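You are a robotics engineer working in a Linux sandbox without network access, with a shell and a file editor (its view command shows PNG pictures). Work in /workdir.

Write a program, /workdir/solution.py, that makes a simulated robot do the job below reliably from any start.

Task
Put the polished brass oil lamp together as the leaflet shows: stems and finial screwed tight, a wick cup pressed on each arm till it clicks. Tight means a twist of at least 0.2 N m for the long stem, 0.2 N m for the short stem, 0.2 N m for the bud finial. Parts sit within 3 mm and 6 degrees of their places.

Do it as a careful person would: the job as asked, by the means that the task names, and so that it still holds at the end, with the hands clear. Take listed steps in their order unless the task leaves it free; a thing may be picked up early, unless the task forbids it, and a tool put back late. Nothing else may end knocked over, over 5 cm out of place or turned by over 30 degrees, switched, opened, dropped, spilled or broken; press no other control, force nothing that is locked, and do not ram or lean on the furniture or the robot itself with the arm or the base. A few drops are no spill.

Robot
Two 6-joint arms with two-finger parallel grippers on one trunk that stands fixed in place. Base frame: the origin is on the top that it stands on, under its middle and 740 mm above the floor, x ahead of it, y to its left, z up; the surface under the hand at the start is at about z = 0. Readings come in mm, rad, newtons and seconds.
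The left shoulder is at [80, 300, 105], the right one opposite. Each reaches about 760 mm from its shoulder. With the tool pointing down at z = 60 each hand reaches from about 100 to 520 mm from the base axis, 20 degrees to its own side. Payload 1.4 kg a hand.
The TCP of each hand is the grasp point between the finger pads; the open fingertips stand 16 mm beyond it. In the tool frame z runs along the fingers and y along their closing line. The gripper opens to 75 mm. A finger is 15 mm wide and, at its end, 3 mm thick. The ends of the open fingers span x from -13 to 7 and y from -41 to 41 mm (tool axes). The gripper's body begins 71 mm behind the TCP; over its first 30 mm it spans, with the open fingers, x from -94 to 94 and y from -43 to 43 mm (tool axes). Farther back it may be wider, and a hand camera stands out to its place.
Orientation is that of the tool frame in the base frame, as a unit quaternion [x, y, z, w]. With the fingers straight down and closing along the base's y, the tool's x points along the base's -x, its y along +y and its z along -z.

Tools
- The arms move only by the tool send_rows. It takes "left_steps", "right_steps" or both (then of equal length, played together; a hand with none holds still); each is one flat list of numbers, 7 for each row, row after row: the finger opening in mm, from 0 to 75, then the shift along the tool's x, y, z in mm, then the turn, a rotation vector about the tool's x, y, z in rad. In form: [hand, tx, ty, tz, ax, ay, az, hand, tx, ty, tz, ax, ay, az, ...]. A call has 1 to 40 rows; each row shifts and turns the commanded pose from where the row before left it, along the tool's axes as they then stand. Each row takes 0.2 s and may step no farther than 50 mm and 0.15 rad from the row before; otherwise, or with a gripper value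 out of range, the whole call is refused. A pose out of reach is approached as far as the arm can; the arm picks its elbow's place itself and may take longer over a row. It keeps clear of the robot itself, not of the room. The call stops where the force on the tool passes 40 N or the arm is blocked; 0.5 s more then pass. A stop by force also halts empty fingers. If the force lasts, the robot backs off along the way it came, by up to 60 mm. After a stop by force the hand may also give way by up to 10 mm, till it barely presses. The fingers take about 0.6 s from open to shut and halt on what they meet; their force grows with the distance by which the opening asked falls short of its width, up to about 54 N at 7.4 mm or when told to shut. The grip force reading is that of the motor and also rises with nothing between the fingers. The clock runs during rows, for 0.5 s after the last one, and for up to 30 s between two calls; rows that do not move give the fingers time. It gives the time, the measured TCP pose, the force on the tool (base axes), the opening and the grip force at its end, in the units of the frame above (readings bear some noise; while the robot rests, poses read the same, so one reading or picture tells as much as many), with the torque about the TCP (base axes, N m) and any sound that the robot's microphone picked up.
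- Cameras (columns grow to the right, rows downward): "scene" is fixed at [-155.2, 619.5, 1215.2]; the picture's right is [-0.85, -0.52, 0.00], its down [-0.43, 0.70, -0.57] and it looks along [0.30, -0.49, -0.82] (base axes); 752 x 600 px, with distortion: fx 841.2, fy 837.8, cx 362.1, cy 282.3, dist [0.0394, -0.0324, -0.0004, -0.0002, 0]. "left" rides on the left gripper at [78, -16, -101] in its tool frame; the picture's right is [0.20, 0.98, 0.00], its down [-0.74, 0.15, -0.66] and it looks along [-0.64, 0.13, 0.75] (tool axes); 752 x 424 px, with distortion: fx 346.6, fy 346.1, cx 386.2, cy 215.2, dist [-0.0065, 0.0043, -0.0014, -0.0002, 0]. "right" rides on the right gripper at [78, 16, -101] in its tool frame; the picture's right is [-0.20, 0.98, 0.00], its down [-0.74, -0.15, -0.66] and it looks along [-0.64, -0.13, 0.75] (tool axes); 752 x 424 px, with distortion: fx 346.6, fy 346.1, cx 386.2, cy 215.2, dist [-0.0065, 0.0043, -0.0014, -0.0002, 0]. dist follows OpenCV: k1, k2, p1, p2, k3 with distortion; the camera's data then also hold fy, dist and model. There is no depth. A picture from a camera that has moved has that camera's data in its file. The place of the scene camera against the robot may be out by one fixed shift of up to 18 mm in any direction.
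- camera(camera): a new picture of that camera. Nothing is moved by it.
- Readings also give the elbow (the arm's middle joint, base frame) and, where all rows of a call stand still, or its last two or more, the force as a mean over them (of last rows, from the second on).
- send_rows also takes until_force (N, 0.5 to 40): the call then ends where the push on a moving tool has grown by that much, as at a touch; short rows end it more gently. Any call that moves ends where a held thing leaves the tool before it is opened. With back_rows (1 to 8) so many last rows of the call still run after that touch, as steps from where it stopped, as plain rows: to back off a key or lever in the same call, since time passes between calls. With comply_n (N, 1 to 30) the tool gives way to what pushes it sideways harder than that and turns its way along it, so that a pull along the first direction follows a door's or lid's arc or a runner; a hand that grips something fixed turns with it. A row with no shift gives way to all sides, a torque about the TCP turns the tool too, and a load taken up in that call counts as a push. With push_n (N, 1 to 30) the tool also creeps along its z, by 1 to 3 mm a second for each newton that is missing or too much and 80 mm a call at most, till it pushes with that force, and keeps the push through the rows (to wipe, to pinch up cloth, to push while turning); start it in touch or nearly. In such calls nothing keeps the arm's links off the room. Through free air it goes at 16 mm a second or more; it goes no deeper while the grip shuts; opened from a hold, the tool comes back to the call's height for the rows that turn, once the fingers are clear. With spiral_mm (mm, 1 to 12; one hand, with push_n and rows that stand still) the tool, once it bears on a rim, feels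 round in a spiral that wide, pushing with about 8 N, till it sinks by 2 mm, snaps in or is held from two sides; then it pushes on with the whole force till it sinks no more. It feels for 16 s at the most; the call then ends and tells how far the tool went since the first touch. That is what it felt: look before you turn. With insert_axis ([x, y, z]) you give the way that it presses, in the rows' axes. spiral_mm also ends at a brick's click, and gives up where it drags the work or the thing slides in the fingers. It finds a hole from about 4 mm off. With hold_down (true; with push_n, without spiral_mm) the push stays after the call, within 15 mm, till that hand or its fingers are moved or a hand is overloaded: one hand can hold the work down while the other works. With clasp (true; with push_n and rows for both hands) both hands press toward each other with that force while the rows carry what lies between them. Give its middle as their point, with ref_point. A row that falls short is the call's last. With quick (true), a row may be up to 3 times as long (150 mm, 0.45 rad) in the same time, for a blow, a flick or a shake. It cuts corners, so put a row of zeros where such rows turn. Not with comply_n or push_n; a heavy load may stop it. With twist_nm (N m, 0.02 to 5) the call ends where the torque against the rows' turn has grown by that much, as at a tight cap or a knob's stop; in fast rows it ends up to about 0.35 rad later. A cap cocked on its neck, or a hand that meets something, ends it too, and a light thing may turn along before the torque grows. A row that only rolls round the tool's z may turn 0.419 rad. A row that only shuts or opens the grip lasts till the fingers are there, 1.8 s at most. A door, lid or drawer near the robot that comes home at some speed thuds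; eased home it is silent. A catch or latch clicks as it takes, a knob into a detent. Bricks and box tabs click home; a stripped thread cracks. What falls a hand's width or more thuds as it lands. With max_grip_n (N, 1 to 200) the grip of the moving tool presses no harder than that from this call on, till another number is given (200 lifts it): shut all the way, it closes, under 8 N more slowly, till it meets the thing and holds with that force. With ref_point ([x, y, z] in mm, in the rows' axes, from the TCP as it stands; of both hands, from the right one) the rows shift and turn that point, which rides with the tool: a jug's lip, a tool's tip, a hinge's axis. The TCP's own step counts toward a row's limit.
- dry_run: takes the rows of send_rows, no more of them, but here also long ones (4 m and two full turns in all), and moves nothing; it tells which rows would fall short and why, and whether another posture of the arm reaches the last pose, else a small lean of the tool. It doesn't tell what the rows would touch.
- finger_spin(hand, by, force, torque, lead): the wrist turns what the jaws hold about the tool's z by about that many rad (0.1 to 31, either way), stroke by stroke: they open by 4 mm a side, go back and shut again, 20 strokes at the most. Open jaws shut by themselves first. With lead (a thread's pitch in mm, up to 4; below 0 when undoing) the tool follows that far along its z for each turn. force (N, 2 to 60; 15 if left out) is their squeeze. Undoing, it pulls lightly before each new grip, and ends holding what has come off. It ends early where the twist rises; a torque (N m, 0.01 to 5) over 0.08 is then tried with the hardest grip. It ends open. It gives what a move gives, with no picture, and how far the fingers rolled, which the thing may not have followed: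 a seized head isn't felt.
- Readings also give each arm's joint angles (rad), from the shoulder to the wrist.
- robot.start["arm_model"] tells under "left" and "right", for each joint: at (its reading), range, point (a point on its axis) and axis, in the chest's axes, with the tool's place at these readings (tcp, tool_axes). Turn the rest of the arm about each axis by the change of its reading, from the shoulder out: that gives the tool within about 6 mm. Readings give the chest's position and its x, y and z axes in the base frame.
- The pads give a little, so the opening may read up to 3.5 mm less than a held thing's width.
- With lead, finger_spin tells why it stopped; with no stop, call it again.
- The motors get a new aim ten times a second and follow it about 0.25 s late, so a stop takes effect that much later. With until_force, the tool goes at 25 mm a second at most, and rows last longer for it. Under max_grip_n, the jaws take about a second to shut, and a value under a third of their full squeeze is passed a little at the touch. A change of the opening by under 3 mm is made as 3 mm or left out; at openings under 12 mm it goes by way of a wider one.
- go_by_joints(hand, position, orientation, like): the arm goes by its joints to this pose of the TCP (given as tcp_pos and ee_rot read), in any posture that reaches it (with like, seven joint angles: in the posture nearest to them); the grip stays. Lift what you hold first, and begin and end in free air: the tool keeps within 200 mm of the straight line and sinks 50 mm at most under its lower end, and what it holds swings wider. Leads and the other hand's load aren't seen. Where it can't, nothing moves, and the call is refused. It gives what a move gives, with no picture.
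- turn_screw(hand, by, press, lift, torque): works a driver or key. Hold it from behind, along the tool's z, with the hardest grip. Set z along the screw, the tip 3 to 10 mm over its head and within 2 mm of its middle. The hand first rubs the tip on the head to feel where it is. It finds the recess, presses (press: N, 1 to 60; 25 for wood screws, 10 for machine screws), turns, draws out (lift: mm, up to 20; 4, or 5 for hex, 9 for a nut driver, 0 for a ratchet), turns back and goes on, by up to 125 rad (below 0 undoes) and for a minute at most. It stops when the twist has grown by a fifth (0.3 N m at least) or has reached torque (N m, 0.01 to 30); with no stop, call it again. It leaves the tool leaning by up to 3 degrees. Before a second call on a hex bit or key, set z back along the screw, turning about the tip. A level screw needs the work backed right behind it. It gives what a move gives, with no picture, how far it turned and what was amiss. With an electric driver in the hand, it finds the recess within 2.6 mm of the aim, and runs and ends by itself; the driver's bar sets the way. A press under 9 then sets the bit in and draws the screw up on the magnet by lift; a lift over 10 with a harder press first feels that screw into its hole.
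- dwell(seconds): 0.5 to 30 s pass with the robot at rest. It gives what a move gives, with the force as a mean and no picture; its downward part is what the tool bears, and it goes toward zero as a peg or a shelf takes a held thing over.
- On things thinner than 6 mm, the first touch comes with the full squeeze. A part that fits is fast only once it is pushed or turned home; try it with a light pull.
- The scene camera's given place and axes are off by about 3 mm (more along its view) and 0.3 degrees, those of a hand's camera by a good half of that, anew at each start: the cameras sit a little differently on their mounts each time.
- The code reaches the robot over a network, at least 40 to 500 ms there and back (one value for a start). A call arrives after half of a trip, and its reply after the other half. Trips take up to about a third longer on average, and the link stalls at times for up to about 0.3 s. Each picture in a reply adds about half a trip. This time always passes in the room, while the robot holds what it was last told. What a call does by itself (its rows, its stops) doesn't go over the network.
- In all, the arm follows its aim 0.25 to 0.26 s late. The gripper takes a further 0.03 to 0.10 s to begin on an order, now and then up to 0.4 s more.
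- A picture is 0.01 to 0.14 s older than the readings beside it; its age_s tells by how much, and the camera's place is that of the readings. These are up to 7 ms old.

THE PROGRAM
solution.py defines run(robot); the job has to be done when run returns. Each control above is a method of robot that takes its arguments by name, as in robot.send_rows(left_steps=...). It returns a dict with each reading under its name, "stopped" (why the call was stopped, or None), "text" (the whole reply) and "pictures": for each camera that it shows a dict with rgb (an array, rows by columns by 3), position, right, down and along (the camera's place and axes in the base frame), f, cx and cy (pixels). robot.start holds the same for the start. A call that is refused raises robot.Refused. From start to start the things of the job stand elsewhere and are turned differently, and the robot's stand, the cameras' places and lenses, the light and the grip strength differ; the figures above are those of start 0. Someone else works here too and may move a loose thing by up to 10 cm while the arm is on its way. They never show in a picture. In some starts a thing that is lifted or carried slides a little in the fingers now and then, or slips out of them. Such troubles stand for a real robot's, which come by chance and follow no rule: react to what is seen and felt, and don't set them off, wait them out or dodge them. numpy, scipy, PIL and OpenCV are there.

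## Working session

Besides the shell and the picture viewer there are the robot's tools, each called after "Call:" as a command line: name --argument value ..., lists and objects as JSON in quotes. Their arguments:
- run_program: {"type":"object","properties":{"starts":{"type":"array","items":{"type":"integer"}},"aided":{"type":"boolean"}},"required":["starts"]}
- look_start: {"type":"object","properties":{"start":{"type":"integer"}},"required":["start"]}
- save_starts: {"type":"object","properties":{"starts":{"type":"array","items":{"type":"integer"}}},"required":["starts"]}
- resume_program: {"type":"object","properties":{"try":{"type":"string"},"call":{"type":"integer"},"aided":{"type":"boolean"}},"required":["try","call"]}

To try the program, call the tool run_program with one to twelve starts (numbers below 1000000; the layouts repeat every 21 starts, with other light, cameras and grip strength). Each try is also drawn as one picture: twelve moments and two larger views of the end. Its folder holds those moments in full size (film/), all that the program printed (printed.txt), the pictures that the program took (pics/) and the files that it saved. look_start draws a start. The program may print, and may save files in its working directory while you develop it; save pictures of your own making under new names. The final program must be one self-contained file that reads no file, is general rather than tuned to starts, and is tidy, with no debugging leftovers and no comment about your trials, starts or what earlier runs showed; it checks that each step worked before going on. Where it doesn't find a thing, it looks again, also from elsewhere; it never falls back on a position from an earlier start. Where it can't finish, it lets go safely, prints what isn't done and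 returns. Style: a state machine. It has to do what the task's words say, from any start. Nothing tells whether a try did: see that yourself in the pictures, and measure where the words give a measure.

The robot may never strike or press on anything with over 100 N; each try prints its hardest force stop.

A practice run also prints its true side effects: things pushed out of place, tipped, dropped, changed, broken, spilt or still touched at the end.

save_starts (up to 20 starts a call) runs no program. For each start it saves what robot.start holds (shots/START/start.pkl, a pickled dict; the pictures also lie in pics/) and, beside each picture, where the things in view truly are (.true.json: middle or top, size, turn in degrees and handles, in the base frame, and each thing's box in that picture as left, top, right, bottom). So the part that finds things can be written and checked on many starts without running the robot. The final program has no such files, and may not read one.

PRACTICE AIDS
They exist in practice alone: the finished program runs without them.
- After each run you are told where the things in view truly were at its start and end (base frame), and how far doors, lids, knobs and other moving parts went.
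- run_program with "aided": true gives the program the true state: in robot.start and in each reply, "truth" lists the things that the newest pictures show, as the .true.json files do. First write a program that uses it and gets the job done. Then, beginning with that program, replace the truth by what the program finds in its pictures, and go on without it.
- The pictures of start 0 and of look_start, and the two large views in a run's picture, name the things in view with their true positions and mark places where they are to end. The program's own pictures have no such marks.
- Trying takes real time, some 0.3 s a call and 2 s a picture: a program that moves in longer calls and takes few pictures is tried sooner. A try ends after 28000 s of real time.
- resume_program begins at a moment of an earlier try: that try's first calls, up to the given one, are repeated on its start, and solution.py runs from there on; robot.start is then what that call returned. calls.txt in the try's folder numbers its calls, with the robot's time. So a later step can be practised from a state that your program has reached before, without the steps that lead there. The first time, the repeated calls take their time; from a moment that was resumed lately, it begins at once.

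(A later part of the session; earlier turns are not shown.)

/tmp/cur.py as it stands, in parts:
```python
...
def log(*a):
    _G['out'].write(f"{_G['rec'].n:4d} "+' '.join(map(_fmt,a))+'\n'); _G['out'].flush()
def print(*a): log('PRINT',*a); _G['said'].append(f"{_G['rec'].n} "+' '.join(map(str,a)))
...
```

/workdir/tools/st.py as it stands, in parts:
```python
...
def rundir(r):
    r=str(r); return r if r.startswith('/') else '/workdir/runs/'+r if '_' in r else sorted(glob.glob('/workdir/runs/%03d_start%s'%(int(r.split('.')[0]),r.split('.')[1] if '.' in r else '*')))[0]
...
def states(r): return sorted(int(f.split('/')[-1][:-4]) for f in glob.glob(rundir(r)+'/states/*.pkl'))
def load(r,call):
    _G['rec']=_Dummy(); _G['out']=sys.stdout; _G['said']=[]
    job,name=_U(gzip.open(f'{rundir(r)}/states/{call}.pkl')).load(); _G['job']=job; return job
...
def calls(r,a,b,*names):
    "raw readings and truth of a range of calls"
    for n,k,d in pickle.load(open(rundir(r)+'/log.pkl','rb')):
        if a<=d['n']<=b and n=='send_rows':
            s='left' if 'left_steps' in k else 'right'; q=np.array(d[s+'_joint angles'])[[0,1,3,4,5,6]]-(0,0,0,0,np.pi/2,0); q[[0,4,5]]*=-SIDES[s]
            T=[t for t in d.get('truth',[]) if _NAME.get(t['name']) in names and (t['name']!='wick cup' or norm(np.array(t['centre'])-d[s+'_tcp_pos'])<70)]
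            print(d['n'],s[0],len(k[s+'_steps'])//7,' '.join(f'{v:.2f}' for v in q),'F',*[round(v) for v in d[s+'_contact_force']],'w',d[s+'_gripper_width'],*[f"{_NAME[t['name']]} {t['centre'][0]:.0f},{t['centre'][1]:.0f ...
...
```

View /workdir/my/m1.png

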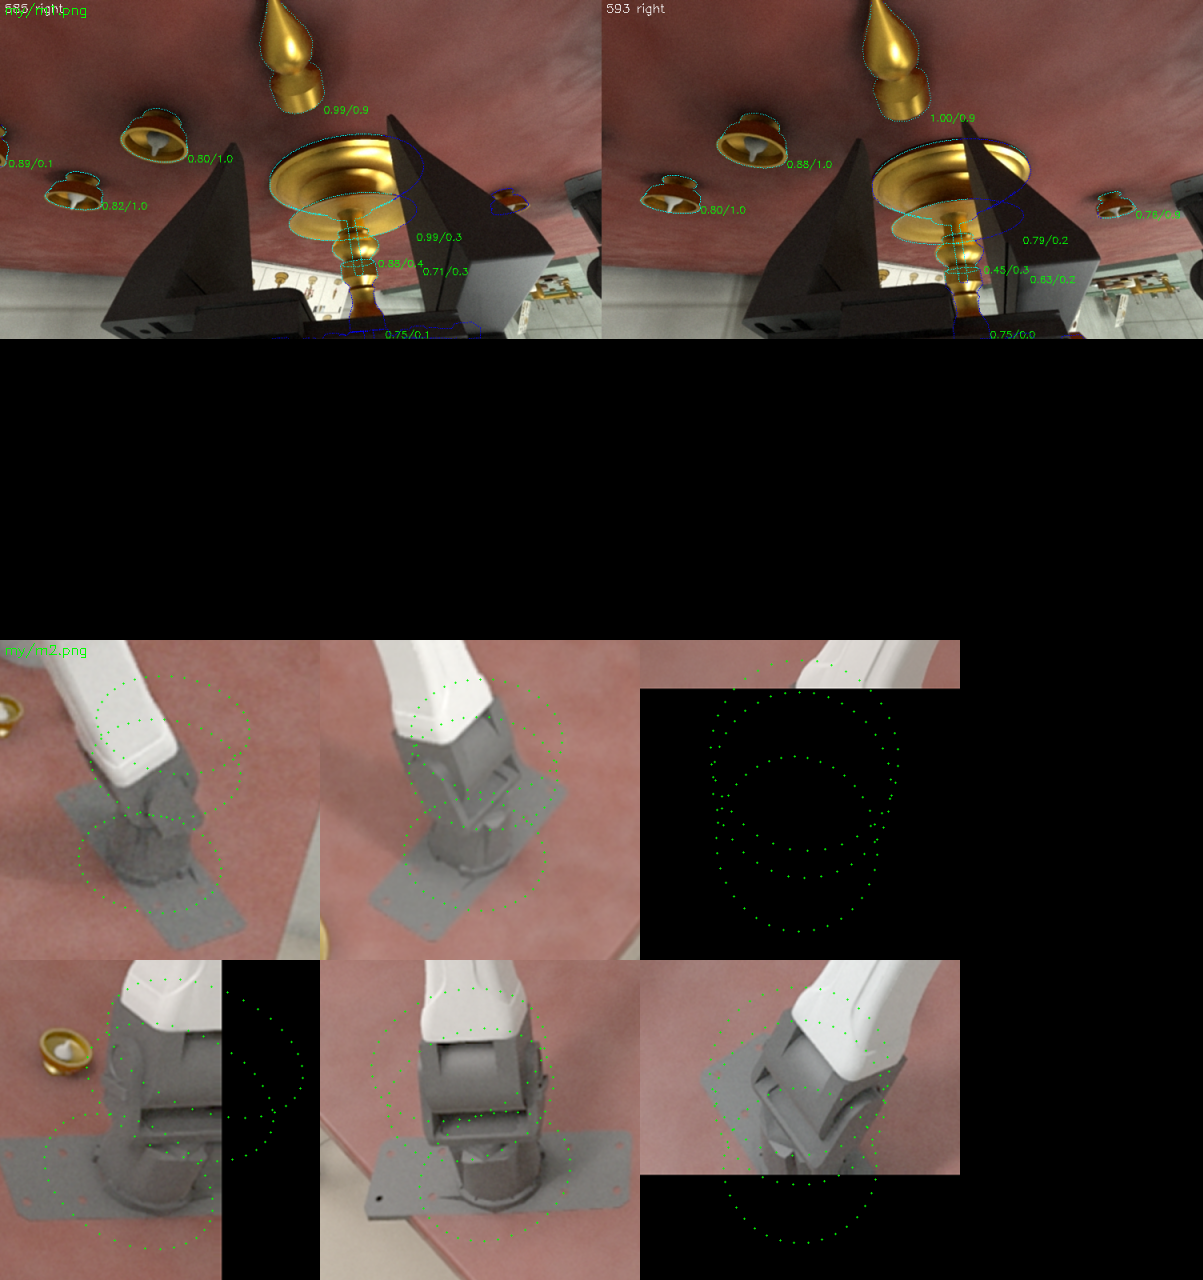

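```bash
cd /workdir && tools/py <<'E'
calls('25.1',1028,1040)
calls('25.3',1374,1381)
np.set_printoptions(precision=3)
for r in ('25.1','25.3','25.0'):
  for n in states(r)[5::7]:
    J=load(r,n); print(n,*[(1000*(a.sent-a.hand.read)).round().astype(int) for a in J.arms if not a.load],end=' | ')
  print()
S=pickle.load(open('/workdir/shots/0/start.pkl','rb')); print([j['range'] for j in S['arm_model']['left']['joints']] if 'joints' in S['arm_model']['left'] else S['arm_model']['left'])
E
for s in 0 1 3 4; do grep -h " check \| enter \|stroke True\|NOT SEEN\|drag" runs/025_start$s/trace.txt | awk '$1<580' | sed 's/  */ /g' | grep -v STATE | cut -c1-45 | tr '\n' ';'; echo; done
```

```text
1028 r 13 -1.21 0.08 1.87 1.56 0.05 0.16 F -1 0 0 w 48.2
1029 r 15 -1.21 0.08 1.87 1.56 0.05 0.16 F 1 0 0 w 48.2
1030 r 15 -1.21 0.08 1.87 1.56 0.05 0.16 F 0 0 0 w 48.2
1031 r 13 -1.21 0.08 1.87 1.56 0.05 0.16 F 0 1 0 w 48.2
1032 r 15 -1.21 0.08 1.87 1.56 0.05 0.16 F 0 0 0 w 48.2
1033 r 17 -1.21 0.08 1.87 1.56 0.05 0.16 F 0 1 0 w 48.2
1034 r 21 -1.21 0.08 1.87 1.56 0.05 0.16 F 0 0 0 w 48.2
1035 r 20 -1.21 0.08 1.87 1.56 0.05 0.16 F 0 0 0 w 48.2
1036 r 19 -1.21 0.08 1.87 1.56 0.05 0.16 F 0 0 0 w 48.2
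1037 r 1 -1.21 0.08 1.87 1.56 0.05 0.16 F 0 0 0 w 48.2
1038 r 1 -1.21 0.08 1.87 1.56 0.05 0.16 F 1 1 -1 w 48.2
1039 r 1 -1.21 0.08 1.87 1.56 0.05 0.16 F 2 -1 0 w 48.2
1040 r 1 -1.21 0.08 1.87 1.56 0.05 0.16 F 0 1 2 w 48.2
1374 r 12 -0.92 0.24 1.62 1.56 0.09 -0.07 F 1 0 0 w 48.2
1375 r 12 -0.92 0.24 1.62 1.56 0.09 -0.07 F 0 0 0 w 48.2
1376 r 10 -0.92 0.24 1.62 1.56 0.09 -0.07 F -1 0 -1 w 48.2
1377 r 12 -0.92 0.24 1.62 1.56 0.09 -0.07 F 0 0 0 w 48.2
1378 r 10 -0.92 0.24 1.62 1.56 0.09 -0.07 F 0 0 0 w 48.2
1379 r 13 -0.92 0.24 1.62 1.56 0.09 -0.07 F 0 1 0 w 48.2
1380 r 15 -0.92 0.24 1.62 1.56 0.09 -0.07 F 0 0 1 w 48.2
1381 r 1 -0.92 0.24 1.62 1.56 0.09 -0.07 F 0 0 0 w 48.2
66 [14  3 -5  0  9 10] | 136 [ 4  7 -8  0  2  3] | 306 [12  7 -2 -1 16 11] [ 3  1  6 -7 -1  2] | 381 [  1   0   3 -12   1   5] | 515 [ 2 -4 -3  5  3  4] [ -5   3   6 -18   3   3] | 602 [ 2  4 -2  2  3  2] | 1040 [ 26  -4  21 -16  14  14] [0 0 0 0 0 0] | 
80 [ 7  1 -3  5  1  8] [ 4 -2  2 -2  5  0] | 157 [ 9  1 -4  1  6  5] [ -5   1  -4  -6  -2 -12] | 314 [ 0  3  0  8  6 10] [-6  9 -3 -7 -6 -5] | 383 [-16  -7   9 -11  -9  -8] | 449 [-2  2 -1  1  3  8] [-8  2  3 -6 -7 -6] | 594 [-4  3  4  2  0  2] [0 0 0 0 0 0] | 706 [ 0 -7  7  1 12  2] | 1380 [22  5  7 -9  9  7] [0 0 0 0 0 0] | 
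80 [11  1  0  3  7  8] | 133 [  0   5 -15  12   2   5] | 277 [-2  6 -1 -2 -4  1] [-1 -1  1  2 -2 -3] | 351 [-1 -2  1  0 -1 -9] | 487 [ 9  2 -6  1  9 17] [  3  12 -23  17   2   1] | 659 [ 0  3 -7  8  2  7] | 821 [ 0  1 -1  4  1  7] | 870 [-6  5 -5  0  3  2] [ -1 -13   8   1  -3   1] | 
{'at': [0.00698, 0.4489, 0.0, 1.31633, 1.40063, 1.56661, 0.00611], 'range': [[-2.58309, 3.01942], [-1.53589, 2.05949], [0.0, 0.0], [0.03491, 3.05433], [-1.53589, 1.53589], [0.03491, 3.10669], [-2.05949, 2.05949]], 'point': [[60.0, 300.0, -40.9], [80.0, 299.8, 0.0], [80.0, 299.8, 0.0], [194.6, 299.0, 237.9], [446.5, 297.2, 249.4], [484.2, 297.0, 174.5], [443.9, 297.1, 140.1]], 'axis': [[0.0, 0.0, -1.0], [0.0071, 1.0, 0.0], [0.0, 0.0, 0.0], [0.0071, 1.0, 0.0], [0.0071, 1.0, 0.0], [0.9997, -0.0071, -0.0244], [0.0244, 0.004, 0.9997]], 'slides': [False, False, False, False, False, False, False], 'tcp': [396.7, 296.7, 10.2], 'tool_axes': [[-0.9997, 0.001, 0.0244], [0.0009, 1.0, -0.004], [-0.0244, -0.004, -0.9997]]}
 47 drag [ 8.6 -3.5 56.1] [10.1 1.3 1.1]; 80 enter [ 1. -0.5 -6.9]; 86 check dish True [-0.1 -0.7 0.4]; 113 enter [-0.3 -0.1 -7.9]; 119 check large True [ 0.1 -0.2 -1.2]; 145 enter [-0.2 -0.5 -5.7]; 226 stroke True 77.62 [ 0. 9. -17.] [-0. 0.3; 234 stroke True 5.93 [-13. -3. -10.] [-0. 0.; 243 check long True [-0. 0.2 -1. ]; 270 enter [ -0.4 0.8 -11.2]; 279 check ring True [-0.2 0.3 -0.8]; 314 enter [ 1. -0.6 -8.6]; 320 check small True [ 0.2 -0.3 -1.8]; 351 enter [ 0.5 -0.7 -5.5]; 428 stroke True 83.99 [ 4. -10. 0.] [ 0.3 -0; 436 stroke True 1.48 [14. -5. 2.] [ 0.3 -0.4; 445 check short True [ 0.3 -0.4 -1.1]; 478 enter [ -0.1 0.6 -10.6]; 487 check star True [-0.1 -0.4 -1.1]; 517 enter [-0.4 2.5 -0.9]; 518 enter [ 0.1 0.8 -1.7]; 519 enter [-0.2 1.1 -2.5]; 540 enter [-0.6 1.4 5. ]; 541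 enter [-0.1 1. 4.9]; 542 enter [-0.1 1.1 4.7]; 561 enter [-0.8 0.3 -2.2]; 562 enter [-0.6 0.3 -2.5]; 563 enter [-1.2 0.6 -3. ]; 570 enter [-0.9 0.9 -2.3]; 571 enter [-0.4 0.4 -2.6]; 572 enter [-0.9 0.9 -2.7];
 116 enter [ 0.9 -1.4 -2.3]; 117 enter [ 0.8 -1.1 -9.9]; 123 check dish True [ 0. -0.3 1.1]; 149 enter [ 1.4 -0.9 -6.5]; 155 check large True [ 0. -0.2 -1. ]; 210 enter [ 1.6 -0.3 -2.1]; 211 enter [ 1.2 0.8 -5.7]; 291 stroke True 79.81 [ 1. 6. -11.] [-0.2 0.; 299 stroke True 3.99 [-17. 2. -17.] [-0.2 0.; 308 check long True [-0.1 0.1 -0.9]; 337 enter [-1.2 1.3 -7.9]; 346 check ring True [-0.3 0.7 -0.6]; 381 enter [-0.3 -0. -9.7]; 387 check small True [ 0. -0.1 -0.9]; 419 enter [-0.9 -0.3 -6.9]; 497 stroke True 83.03 [ 2. -3. -8.] [ 0. -0.; 506 stroke True 11.46 [-2. 0. -2.] [ 0. -0. ; 515 check short True [ 0.1 -0.1 -1.1]; 541 enter [ 0.6 -1.6 -2.3]; 542 enter [ 0.1 -0.6 -8.6]; 551 check star True [-0. 0.3 -1.2];
 113 enter [ 1.3 -0.7 -0.8]; 114 enter [ 0.1 0.3 -9.2]; 120 check dish True [-0.3 0.2 1. ]; 152 enter [ 0.7 -1.4 -2.5]; 153 enter [ 0.1 -0.4 -10.4]; 159 check large True [-0.1 -0. -1.1]; 213 enter [ 0.8 -1.1 -4.7]; 299 stroke True 79.71 [ 3. 26. -24.] [-0.1 0; 307 stroke True 1.48 [-15. 1. -27.] [-0.1 0.; 316 check long True [-0.1 -0.1 -0.6]; 349 enter [ 0.3 -0.1 -8.7]; 358 check ring True [ 0.1 0.5 -0.6]; 383 enter [ 0.4 -0.2 -9.8]; 389 check small True [-0.3 -0.2 -0.8]; 443 enter [ 1.1 -0.8 -2.6]; 444 enter [ 1. -0.2 -6.2]; 529 stroke True 83.00 [ 6. -1. -1.] [-0.1 -0; 537 stroke True 5.36 [-23. 7. -9.] [-0.1 -0.; 546 check short True [-0.2 -0.2 -0.8]; 571 enter [ 0.4 -1. -2.4]; 572 enter [ 0.6 0.1 -8.9];
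 148 drag [ 3. 4.1 49.4] [ 3.6 6.9 -0.4]; 180 enter [ 0.3 -1.1 -1.4]; 181 enter [ 0.6 -0.6 -9.4]; 187 check dish True [ 0.1 -0. 1.1]; 212 enter [-0.7 -0. -8.5]; 218 check large True [-0.4 0.3 -0.5];
```

```bash
cd /workdir && tools/tr 25.1 1022 1040 | head -20; tools/py <<'E'
L=pickle.load(open(rundir('25.1')+'/log.pkl','rb'))
for n,k,d in L:
    if d['n'] in (1029,1036): print(d['n'],[l for l in d['text'].split('\n') if not l.startswith(('t:','left_','right_','chest'))], np.reshape(k['right_steps'],(-1,7))[[0,1,2,-2,-1]])
calls('25.1',1008,1028)
E
```

```text
1036 PRINT choose: row 1 (row 1: joint 4 at its end (1 is at the shoulder); short by 6.0 mm and 0.035 rad)
1036 STATE recover finial t=1725.4
1037 PRINT recover: row 1 (row 1: joint 4 at its end (1 is at the shoulder); short by 6.0 mm and 0.017 rad)
1037 STATE recover finial t=1726.3
1038 PRINT recover: row 1 (row 1: joint 4 at its end (1 is at the shoulder); short by 6.0 mm and 0.017 rad)
1038 STATE recover finial t=1727.3
1039 PRINT recover: row 1 (row 1: joint 4 at its end (1 is at the shoulder); short by 5.0 mm and 0.017 rad)
1039 STATE recover finial t=1728.2
1040 PRINT recover: row 1 (row 1: joint 4 at its end (1 is at the shoulder); short by 6.0 mm and 0.017 rad)
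1040 STATE recover finial t=1729.2
1040 STOPPED
1040 END [('lamp foot', [386.0, -5.0, 71.0], 25.0, 94), ('wide drip dish', [385.0, -4.0, 71.0], -152.0, 94), ('large bead', [395.0, -26.0, 70.0], -160.0, 94), ('five-arme
1029 ['right hand out of reach, approached as far as the arm can: row 1 (row 1: joint 4 at its end (1 is at the shoulder); short by 11.0 mm and 0.035 rad)', "right joints allow a turn about the tool's z of: [0.0, 0.0]", 'hardest press of base, trunk or arm so far: 72 N', 'stops so far: 33'] [[ 48.5 -10.1   1.9  -1.   -0.   -0.   -0. ]
 [ 48.5 -13.2   2.4  -2.8  -0.   -0.   -0. ]
 [ 48.5 -23.9   3.3  -3.   -0.   -0.1  -0.1]
 [ 48.5 -12.8  -7.8   6.    0.   -0.   -0. ]
 [ 48.5  -6.1  -4.1   3.2   0.   -0.   -0. ]]
1036 ['right hand out of reach, approached as far as the arm can: row 1 (row 1: joint 4 at its end (1 is at the shoulder); short by 6.0 mm and 0.035 rad)', "right joints allow a turn about the tool's z of: [0.0, 0.0]", 'hardest press of base, trunk or arm so far: 72 N', 'stops so far: 33'] [[48.5 -4.2  3.2 -1.2 -0.  -0.  -0. ]
 [48.5  2.3  4.6 -4.2  0.  -0.  -0. ]
 [48.5 -1.9  8.  -5.6 -0.  -0.1 -0.1]
 [48.5 -4.5  6.4 -6.5 -0.  -0.  -0. ]
 [48.5 -2.4  3.2 -3.2 -0.  -0.  -0. ]]
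1008 r 13 -1.21 0.08 1.87 1.56 0.05 0.16 F 0 0 0 w 48.2
1009 r 14 -1.21 0.08 1.87 1.56 0.05 0.16 F 0 -1 0 w 48.2
1010 r 14 -1.21 0.08 1.87 1.56 0.05 0.16 F 0 0 0 w 48.2
1011 r 12 -1.21 0.08 1.87 1.56 0.05 0.16 F -1 0 0 w 48.2
1012 r 12 -1.21 0.08 1.87 1.56 0.05 0.16 F 1 -1 0 w 48.2
1013 r 12 -1.21 0.08 1.87 1.56 0.05 0.16 F 0 0 0 w 48.2
1014 r 12 -1.21 0.08 1.87 1.56 0.05 0.16 F 0 0 0 w 48.2
1015 r 12 -1.21 0.08 1.87 1.56 0.05 0.16 F 0 0 -1 w 48.2
1016 r 12 -1.21 0.08 1.87 1.56 0.05 0.16 F 0 -1 1 w 48.2
1017 r 13 -1.21 0.08 1.87 1.56 0.05 0.16 F 0 0 0 w 48.2
1018 r 14 -1.21 0.08 1.87 1.56 0.05 0.16 F 0 0 -1 w 48.2
1019 r 14 -1.21 0.08 1.87 1.56 0.05 0.16 F 0 0 0 w 48.2
1020 r 12 -1.21 0.08 1.87 1.56 0.05 0.16 F 0 0 1 w 48.2
1021 r 14 -1.21 0.08 1.87 1.56 0.05 0.16 F 0 0 0 w 48.2
1022 r 14 -1.21 0.08 1.87 1.56 0.05 0.16 F 0 0 0 w 48.2
1023 r 12 -1.21 0.08 1.87 1.56 0.05 0.16 F 0 0 0 w 48.2
1024 r 14 -1.21 0.08 1.87 1.56 0.05 0.16 F 0 1 0 w 48.2
1025 r 15 -1.21 0.08 1.87 1.56 0.05 0.16 F 0 0 0 w 48.2
1026 r 12 -1.21 0.08 1.87 1.56 0.05 0.16 F 0 0 0 w 48.2
1027 r 15 -1.21 0.08 1.87 1.56 0.05 0.16 F 0 0 0 w 48.2
1028 r 13 -1.21 0.08 1.87 1.56 0.05 0.16 F -1 0 0 w 48.2
```

```bash
cd /workdir && wc -l src/*.py
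```

```text
  104 src/a_base.py
  109 src/b_shapes.py
  228 src/c_robot.py
  274 src/d_vision.py
  196 src/e_world.py
  280 src/f_arm.py
  198 src/g_plan.py
  520 src/h_job.py
 1909 total
```

```bash
cd /workdir && cat src/a_base.py src/b_shapes.py src/c_robot.py
```

```text
"""Assembles the brass oil lamp.

Outlines of the parts are fitted to the pictures. One Kalman filter holds the poses of the parts together with
the errors of the arms and the cameras, so every picture also calibrates the arm that took it. A state machine
fetches the parts in the leaflet's order, fits each one and checks it before it goes on.

Lengths are in mm, angles in rad, poses are 4 x 4 matrices, and the table top is the plane z = 0.
"""
import itertools
from collections import Counter, namedtuple
from functools import lru_cache

import cv2
import numpy as np
from scipy.sparse.csgraph import dijkstra
from scipy.spatial import ConvexHull
from scipy.spatial.transform import Rotation

# ---------------------------------------------------------------------------------------------------- geometry

X, Y, Z = np.eye(3)
DEG = np.pi / 180
FIFTH = 2 * np.pi / 5


def norm(v):
    return np.linalg.norm(v, axis=-1)


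def unit(v):
    v = np.asarray(v, float)
    return v / np.maximum(norm(v), 1e-9)[..., None]


def wrap(angle, period=2 * np.pi):
    return (angle + period / 2) % period - period / 2


def heading(v):
    return np.arctan2(v[..., 1], v[..., 0])


def towards(angle):
    return np.stack([np.cos(angle), np.sin(angle), np.zeros_like(angle)], -1)


def shift(p):
    p = np.asarray(p, float)
    T = np.zeros(p.shape[:-1] + (4, 4)) + np.eye(4)
    T[..., :3, 3] = p
    return T


def spin(axis, angle):
    """Turn about the coordinate axis "x", "y" or "z"."""
    i, j = {"x": (1, 2), "y": (2, 0), "z": (0, 1)}[axis]
    T = np.zeros(np.shape(angle) + (4, 4)) + np.eye(4)
    T[..., i, i] = T[..., j, j] = np.cos(angle)
    T[..., j, i] = np.sin(angle)
    T[..., i, j] = -np.sin(angle)
    return T


def turn(vector):
    T = np.eye(4)
    T[:3, :3] = cv2.Rodrigues(np.asarray(vector, float))[0]
    return T


def turn_vector(T):
    return Rotation.from_matrix(T[..., :3, :3]).as_rotvec()


def inverse(T):
    return np.linalg.inv(T)


def origin(T):
    return T[..., :3, 3]


def apply(T, points):
    return np.asarray(points, float) @ np.swapaxes(T[..., :3, :3], -1, -2) + (
        origin(T) if np.ndim(points) == 1 else origin(T)[..., None, :])


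def about(point, T):
    """The motion T, carried out about a point instead of the origin."""
    return shift(point) @ T @ shift(-np.asarray(point))


def tilt_of(T):
    return np.arccos(np.clip(T[..., 2, 2], -1, 1))


def attitude(yaw, pitch, lean=0.0):
    """Tool orientation: fingers down at pitch 0 and swung toward the direction yaw by a positive pitch."""
    return spin("z", yaw) @ spin("x", lean) @ spin("y", np.pi - np.asarray(pitch))


def grid(*axes):
    return [a.ravel() for a in np.meshgrid(*axes, indexing="ij")]


# ------------------------------------------------------------------------------------------------------- parts

# Turned outlines as (radius, height), from the bottom up.
PROFILES = {
    "foot": [(74.7, 0), (74.9, 4.5), (65, 10), (57.6, 14.8), (44, 20.5), (19.1, 31.2), (21, 32), (21, 34.6),
             (3.7, 34.6), (3.7, 88.3), (2.7, 91)],
    "dish": [(40, 0), (50, 3), (58.1, 7.6), (58.1, 8.6), (11, 8.6), (12.2, 20.3)],
    "large": [(13.8, 0), (14, 0.9), (11.5, 3.5), (15.7, 6.5), (20, 11.5), (20.5, 12.7), (20.3, 15.2), (15.8, 20.9),
              (10.8, 24.7), (13.1, 28)],
    "long": [(14.8, 0), (14.8, 11.9), (8.9, 17.8), (10.9, 20.9), (9, 23.6), (8.9, 31.2), (13.4, 40.2), (13.5, 50.1),
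             (3.6, 50.1), (3.6, 100), (2.4, 103)],
    "ring": [(15, 0), (15.1, 10.7), (11.5, 12.9), (12, 19), (13, 23.9)],
    "small": [(10.9, 0), (14, 3.9), (14.9, 9.8), (14.5, 14), (11.1, 19.9)],
    "short": [(13.8, 0), (13.8, 11.8), (7.8, 19.8), (9, 26.3), (12.8, 30.1), (12.8, 38.1), (3.6, 38.1), (3.6, 66.7),
              (2.5, 69.1)],
    "star": [(11, 0), (11, 17), (12, 21.5)],
    "finial": [(13.8, 0), (13.8, 12.1), (6.4, 18.1), (11.2, 24.3), (12.6, 29.8), (11.4, 34.8), (4.5, 46.7), (0.9, 54)],
    "cup": [(11.4, 0), (11.4, 1.2), (5.5, 5), (13, 8.7), (16.6, 11.3), (17.8, 17.5), (18.8, 21.2)],
    "seat": [(5.5, 0), (8.8, 3.6), (6.9, 8.8), (9.2, 12.1), (9.5, 13.8), (2.9, 13.8), (2.8, 19.4), (2, 20.8)],
}
SPOKE = [(10.6, 5.1), (26.9, 10.4), (44.8, 4.2), (59.7, 5.7)]          # middle line of an arm of the ring
SPOKE_RADIUS = 3.0
ARM_LENGTH = 67.8                                       # from the ring's axis to a peg
# The bowl of the star dish as (mean radius, swing toward its points, height).
STAR_BOWL = [(22, 0, 0), (33, 0, 3.5), (39.6, 2.8, 11), (39.6, 2.8, 12)]

Rest = namedtuple("Rest", "tilt height")                # a way to lie on the table; height of the part's origin


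def laid(pose, rest):
    """The pose nearest to the given one in which a part lies on the table in this way."""
    yaw = heading(pose[:3, 2] if 0.1 < rest.tilt < 3 else np.cos(rest.tilt) * pose[:3, 0])
    return shift([*origin(pose)[:2], rest.height]) @ spin("z", yaw) @ spin("y", rest.tilt)


def circle(radius, height, count):
    return towards(np.arange(count) * 2 * np.pi / count) * radius + height * Z


def turned(profile):
    """A turned body as a list of convex point sets."""
    profile = np.array(profile, float)
    count = 64 if profile[:, 0].max() > 30 else 28
    edges = np.diff(profile, axis=0)
    hollow = edges[:-1, 0] * edges[1:, 1] < edges[:-1, 1] * edges[1:, 0]
    cuts = [0, *(np.flatnonzero(hollow) + 1), len(profile) - 1]
    return [np.vstack([circle(r, h, count) for r, h in profile[a:b + 1]]) for a, b in zip(cuts, cuts[1:])]


def ring_arm():
    pieces = [piece + ARM_LENGTH * X for piece in turned(PROFILES["seat"])]
    for (x0, z0), (x1, z1) in zip(SPOKE, SPOKE[1:]):
        section = apply(spin("y", np.arctan2(x1 - x0, z1 - z0)), circle(SPOKE_RADIUS, 0, 12))
        pieces.append(np.vstack([section + (x0, 0, z0), section + (x1, 0, z1)]))
    return pieces


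def star_point():
    pieces = []
    for first, last, count in ((-0.5, -0.25, 3), (-0.25, 0.25, 9), (0.25, 0.5, 3)):
        a = np.linspace(first, last, count) * FIFTH
        rims = [towards(a) * (r + swing * np.cos(5 * a))[:, None] + h * Z for r, swing, h in STAR_BOWL]
        pieces.append(np.vstack(rims + [-3 * X, STAR_BOWL[-1][2] * Z - 3 * X]))
    return pieces


class Kind:
    """What is known of a part beforehand: its outline, rough cylinders (radius, bottom, top) and mass in kg."""

    def __init__(self, name, title, mass, balance, cylinders, fifth=()):
        self.name, self.title, self.mass, self.balance = name, title, mass, balance
        self.cylinders = np.array(cylinders, float)
        self.round = not fifth
        self.pieces = turned(PROFILES[name]) + [apply(spin("z", k * FIFTH), p) for k in range(5) for p in fifth]
        points = np.vstack(self.pieces)
        section = np.unique(np.c_[norm(points[:, :2]), points[:, 2]].round(1), axis=0)
        self.radius, self.height = section.max(0)
        self.size = max(2 * self.radius, self.height)
        self.screwed = name in ("long", "short", "finial")
        self.rests = self._rests(np.vstack([section, section * (-1, 1)]))
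        self.usual_rest = self.rests[1 if self.screwed else 0]

    def _rests(self, section):
        """The sides of the hull that have the centre of mass above them."""
        hull = section[ConvexHull(section).vertices]
        rests = []
        for a, b in zip(hull, np.roll(hull, -1, 0)):
            along = unit(b - a)
            if along[1] >= 0 and 3.5 < ((0, self.balance) - a) @ along < norm(b - a) - 3.5:
                rests.append(Rest(abs(heading(along)), a[0] * along[1] - a[1] * along[0]))
        if self.name in ("large", "small"):
            rests = [Rest(0, 0), Rest(np.pi / 2, self.radius)]
        return sorted(rests)[:1 if self.name == "foot" else None]


KINDS = {kind.name: kind for kind in (
    Kind("foot", "lamp foot", 1.2, 10, [(75, 0, 12), (58, 12, 22), (36, 22, 35), (4, 35, 92)]),
    Kind("dish", "drip dish", 0.22, 5, [(58, 0, 9), (12, 9, 20)]),
    Kind("large", "large bead", 0.25, 14, [(20, 0, 28)]),
    Kind("long", "long stem", 0.28, 27, [(15, 0, 50), (4, 50, 103)]),
    Kind("ring", "five-armed ring", 0.33, 9, [(78, 0, 14), (13, 14, 24)], ring_arm()),
    Kind("small", "small bead", 0.15, 10, [(15, 0, 20)]),
    Kind("short", "short stem", 0.18, 21, [(14, 0, 38), (4, 38, 70)]),
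    Kind("star", "star dish", 0.15, 7, [(42, 0, 12), (12, 12, 22)], star_point()),
    Kind("finial", "bud finial", 0.16, 20, [(14, 0, 40), (8, 40, 54)]),
    Kind("cup", "wick cup", 0.1, 12, [(11, 0, 7), (18.5, 7, 22)]),
)}


# ------------------------------------------------------------------------------------------- the robot's build

SIDES = {"left": 1, "right": -1}
SHOULDER = np.array([20.0, 105.0])                      # out from and up along the first joint's axis
UPPER_ARM, FOREARM, FOREARM_KINK, WRIST = 264.0, np.hypot(60, 245), np.arctan2(60, 245), 74.0
WRIST_TO_TCP = np.array([44.0, 0.0, 166.35])
JOINT_MIN = np.array([-2.0, -1.536, 0.45, -1.536, -1.45, -2.059])
JOINT_MAX = np.array([2.0, 2.059, 3.0, 1.536, 1.45, 2.059])
JOINT_REACH = np.array([420.0, 420, 320, 220, 170, 100])  # about how far the hand goes for a rad of each joint
STIFFNESS = np.array([80.0, 80, 80, 9.5, 10, 10])       # N m per rad
CAMERA_MOUNTS = {"left": shift([77.8, -16.3, -99.8]) @ turn([-0.5996, -0.4879, 1.3038]),
                 "right": shift([77.35, 16.3, -101.3]) @ turn([-0.5149, -0.6324, 1.6899])}
# Upright cylinders (x, y, radius, bottom, top): the post in the middle and the two pedestals.
STAND = np.array([(0, 0, 50, 0, 50), (0, 0, 44, 50, 110), (0, 0, 28, 110, 1000),
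                  (60, 300, 58, 0, 150), (60, -300, 58, 0, 150)], float)
# Corners of a finger in the tool frame: x, z and the thickness there.
FINGER = np.array([(6, 16, 3), (-8, 16, 3), (7, -5, 11), (-20, -5, 8), (8, -47, 28), (-41, -35, 12),
                   (8, -71, 28), (-92, -71, 12)], float)


def forward(q):
    """Tool poses in the frame of the arm's base, and the places of shoulder, elbow, fourth joint and wrist."""
    q = np.asarray(q, float)
    slopes = np.cumsum(q[..., 1:4], -1) - (0, FOREARM_KINK, 0)
    links = np.stack([np.sin(slopes), np.cos(slopes)], -1) * np.array([UPPER_ARM, FOREARM, WRIST])[:, None]
    flat = SHOULDER + np.cumsum(np.concatenate([0 * links[..., :1, :], links], -2), -2)
    joints = flat[..., :1] * towards(q[..., :1]) + flat[..., 1:] * Z
    T = spin("z", q[..., 0]) @ spin("y", slopes[..., 2]) @ spin("x", q[..., 4]) @ spin("z", q[..., 5])
    return shift(joints[..., 3, :]) @ T @ shift(WRIST_TO_TCP), joints


def backward(T):
    """Joint angles for tool poses in the frame of the arm's base; beyond its reach the elbow is stretched."""
    wrist = apply(T, -WRIST_TO_TCP)
    swing = heading(wrist)
    M = spin("z", -swing) @ T
    slope = np.arctan2(M[..., 0, 2], M[..., 2, 2]) % (2 * np.pi)
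    out = norm(wrist[..., :2]) - SHOULDER[0] - WRIST * np.sin(slope)
    up = wrist[..., 2] - SHOULDER[1] - WRIST * np.cos(slope)
    bend = np.arccos(np.clip((out ** 2 + up ** 2 - UPPER_ARM ** 2 - FOREARM ** 2) / (2 * UPPER_ARM * FOREARM), -1, 1))
    shoulder = np.arctan2(out, up) - np.arctan2(FOREARM * np.sin(bend), UPPER_ARM + FOREARM * np.cos(bend))
    elbow = bend + FOREARM_KINK
    return np.stack([swing, shoulder, elbow, slope - shoulder - elbow, -np.arcsin(np.clip(M[..., 1, 2], -1, 1)),
                     np.arctan2(M[..., 1, 0], M[..., 1, 1])], -1)


def joint_axes(q):
    """A point on each joint's axis and its direction."""
    T, joints = forward(q)
    across, fifth = towards(q[0] + np.pi / 2), (T @ spin("z", -q[5]))[:3, 0]
    return np.vstack([0 * Z, joints, joints[3]]), np.array([Z, across, across, across, fifth, T[:3, 2]])


def joint_torques(q, point, force):
    """Torques in N m that a force at a point of the hand puts on the joints."""
    pivots, axes = joint_axes(q)
    return np.cross(axes, point - pivots) @ force / 1000


def own_weight(q):
    """Rough torques of the arm's own weight."""
    T, joints = forward(q)
    masses = [(2, 1.2, joints[:2].mean(0)), (3, 1.0, joints[1:3].mean(0)), (4, 0.85, joints[2:].mean(0)),
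              (6, 0.8, apply(T, [-35, 0, -95]))]
    return sum(joint_torques(q, point, -9.81 * mass * Z) * (np.arange(6) < count) for count, mass, point in masses)


@lru_cache(8)
def hand_solids(opening):
    """Fingers and palm as convex bodies, each given by its planes in the tool frame."""
    x, z, thick = FINGER.T
    finger = np.vstack([np.c_[x, 0 * x, z], np.c_[x, thick, z]]) + opening / 2 * Y
    palm = np.array(list(itertools.product((-94, 7), (-62, 62), (-160, -67))), float)
    return [ConvexHull(points).equations for points in (finger, finger * (1, -1, 1), palm)]


@lru_cache(16)
def hand_balls(side, opening):
    """Balls (x, y, z, radius) that fill the hand, in the tool frame."""
    finger = np.array([(3, 2, 13, 3), (-5, 2, 13, 3), (2, 3.5, 4, 5), (-8, 3, 4, 5), (0, 6, -7, 7), (-15, 5, -8, 7),
                       (-2, 9, -21, 10), (-21, 6, -22, 9), (-5, 13, -38, 14), (-33, 8, -39, 11), (-6, 14, -58, 16),
                       (-32, 12, -60, 15), (-55, 8, -55, 11), (-78, 7, -68, 11)], float) + (0, opening / 2, 0, 0)
    palm = [(x, y, -84, 18) for x in (-6, -44, -80) for y in (-42, -14, 14, 42)]
    motors = [(-44, 0, z, 36) for z in (-110, -140, -170)]
    y = -16 * SIDES[side]
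    camera = [(85, y, -110, 22), (55, 0.7 * y, -116, 13), (30, 0.5 * y, -116, 13), (5, 0.3 * y, -116, 14)]
    return np.vstack([finger, finger * (1, -1, 1, 1), palm, motors, camera])


LINK_BALLS, UPPER_ARM_BALLS = 13, 5


def link_balls(joints):
    """Centres and radii of balls along the upper arm, the forearm and the wrist."""
    at = np.r_[np.linspace(0.2, 2, LINK_BALLS - 1), 2.5]
    weights = np.maximum(0, 1 - np.abs(at[:, None] - np.arange(4)))
    return weights @ joints, np.interp(at, [0, 0.8, 1.2, 1.6, 3], [42, 42, 58, 45, 38])


# ------------------------------------------------------------------------------------------------------ filter

class Belief:
    """Kalman filter over the errors of a tree of frames."""

    def __init__(self):
        self.frames = []
        self.cov = np.zeros((0, 0))

    def add(self, frame, count):
        frame.index = len(self.cov) + np.arange(count)
        self.cov = np.pad(self.cov, (0, count))
        self.frames.append(frame)

    def remove(self, frame):
        self.cov = np.delete(np.delete(self.cov, frame.index, 0), frame.index, 1)
        self.frames.remove(frame)
        for other in self.frames:
            other.index = other.index - len(frame.index) * (other.index > frame.index[0])

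    def blur(self, index, sigma, keep=1.0):
        """Scales some of the errors by keep and adds new, independent ones."""
        self.cov[index] *= np.reshape(keep, (-1, 1))
        self.cov[:, index] *= keep
        self.cov[index, index] += np.square(sigma)

    def update(self, jacobian, information, pull):
        """Takes in a measurement of jacobian @ errors, given in information form."""
        cross = self.cov @ jacobian.T
        gain = cross @ np.linalg.inv(np.eye(len(pull)) + information @ jacobian @ cross)
        self.cov -= gain @ information @ cross.T
        self.cov = (self.cov + self.cov.T) / 2
        errors = gain @ pull
        for frame in self.frames:
            frame.correct(errors[frame.index])


class Frame:
    """A pose in a parent frame. Its errors are a shift and a turn along the parent's axes."""

    def __init__(self, belief, parent, local, sigma):
        self.belief = belief
        belief.add(self, len(sigma))
        self.put(parent, local, sigma)

    def put(self, parent, local, sigma):
        self.parent, self.local = parent, local
        self.belief.blur(self.index, sigma, 0.0)

    def loosen(self, sigma):
        self.belief.blur(self.index, sigma)

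    def correct(self, error):
        self.local = shift(error[:3]) @ about(origin(self.local), turn(error[3:])) @ self.local

    @property
    def pose(self):
        return self.parent.pose @ self.local if self.parent else self.local

    def own_jacobian(self, point):
        jacobian = np.eye(6)
        jacobian[:3, 3:] = np.cross(np.eye(3), point - origin(self.local)).T
        return jacobian

    def jacobian(self, point):
        """How all errors shift a point that rides on this frame and turn the frame, in world axes."""
        if self.parent:
            jacobian, above = self.parent.jacobian(point), self.parent.pose
        else:
            jacobian, above = np.zeros((6, len(self.belief.cov))), np.eye(4)
        jacobian[:, self.index] = np.kron(np.eye(2), above[:3, :3]) @ self.own_jacobian(apply(inverse(above), point))
        return jacobian


class Hand(Frame):
    """The true tool frame. Each joint is off its reading by an offset, a give under load, play, and a remainder
    that changes as the arm moves."""

    SIGMA = np.array([[12, 12, 12, 45, 45, 40],
                      [0, 1, 1, 2, 2, 2],
                      [0, 0, 0, 3, 3, 2],
                      [1.5, 1, 1, 2, 2, 2]]) / 1000

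    def __init__(self, belief, side):
        self.side = side
        self.errors = np.zeros((4, 6))
        self.read, self.terms, self.opening, self.mass = np.zeros(6), np.ones((4, 6)), 75.0, 0.0
        base = Frame(belief, None, shift([60, 300 * SIDES[side], 0]), [10, 10, 6, 0.008, 0.02, 0.002])
        super().__init__(belief, base, np.eye(4), self.SIGMA.ravel())
        self.camera = Frame(belief, self, CAMERA_MOUNTS[side], [1.5] * 3 + [0.005] * 3)

    def terms_at(self, q):
        torque = own_weight(q) + joint_torques(q, origin(forward(q)[0]), -9.81 * self.mass * Z)
        return np.array([np.ones(6), torque, np.tanh(torque / 0.05), np.ones(6)])

    def follow(self, read, opening):
        """Takes in new readings."""
        keep = np.exp(-norm(read - self.read) / 0.5)
        self.belief.blur(self.index[-6:], self.SIGMA[-1] * np.sqrt(1 - keep ** 2), keep)
        self.errors[-1] *= keep
        self.read, self.opening, self.terms = read, opening, self.terms_at(read)
        self.local = forward(self.joints)[0]

    @property
    def joints(self):
        return self.read + (self.errors * self.terms).sum(0)

    def correct(self, error):
        self.errors += error.reshape(-1, 6)
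        self.local = forward(self.joints)[0]

    def own_jacobian(self, point):
        pivots, axes = joint_axes(self.joints)
        per_joint = np.c_[np.cross(axes, point - pivots), axes].T
        return np.hstack([per_joint * term for term in self.terms])


class Part(Frame):
    """A brass part: on the table (no parent), in a hand or on the lamp. It is sure once it was seen from near."""

    def __init__(self, belief, kind, local, sigma):
        super().__init__(belief, None, local, sigma)
        self.kind, self.sure, self.detail = kind, False, 0.0

    @property
    def centre(self):
        return apply(self.pose, self.kind.height / 2 * Z)
```

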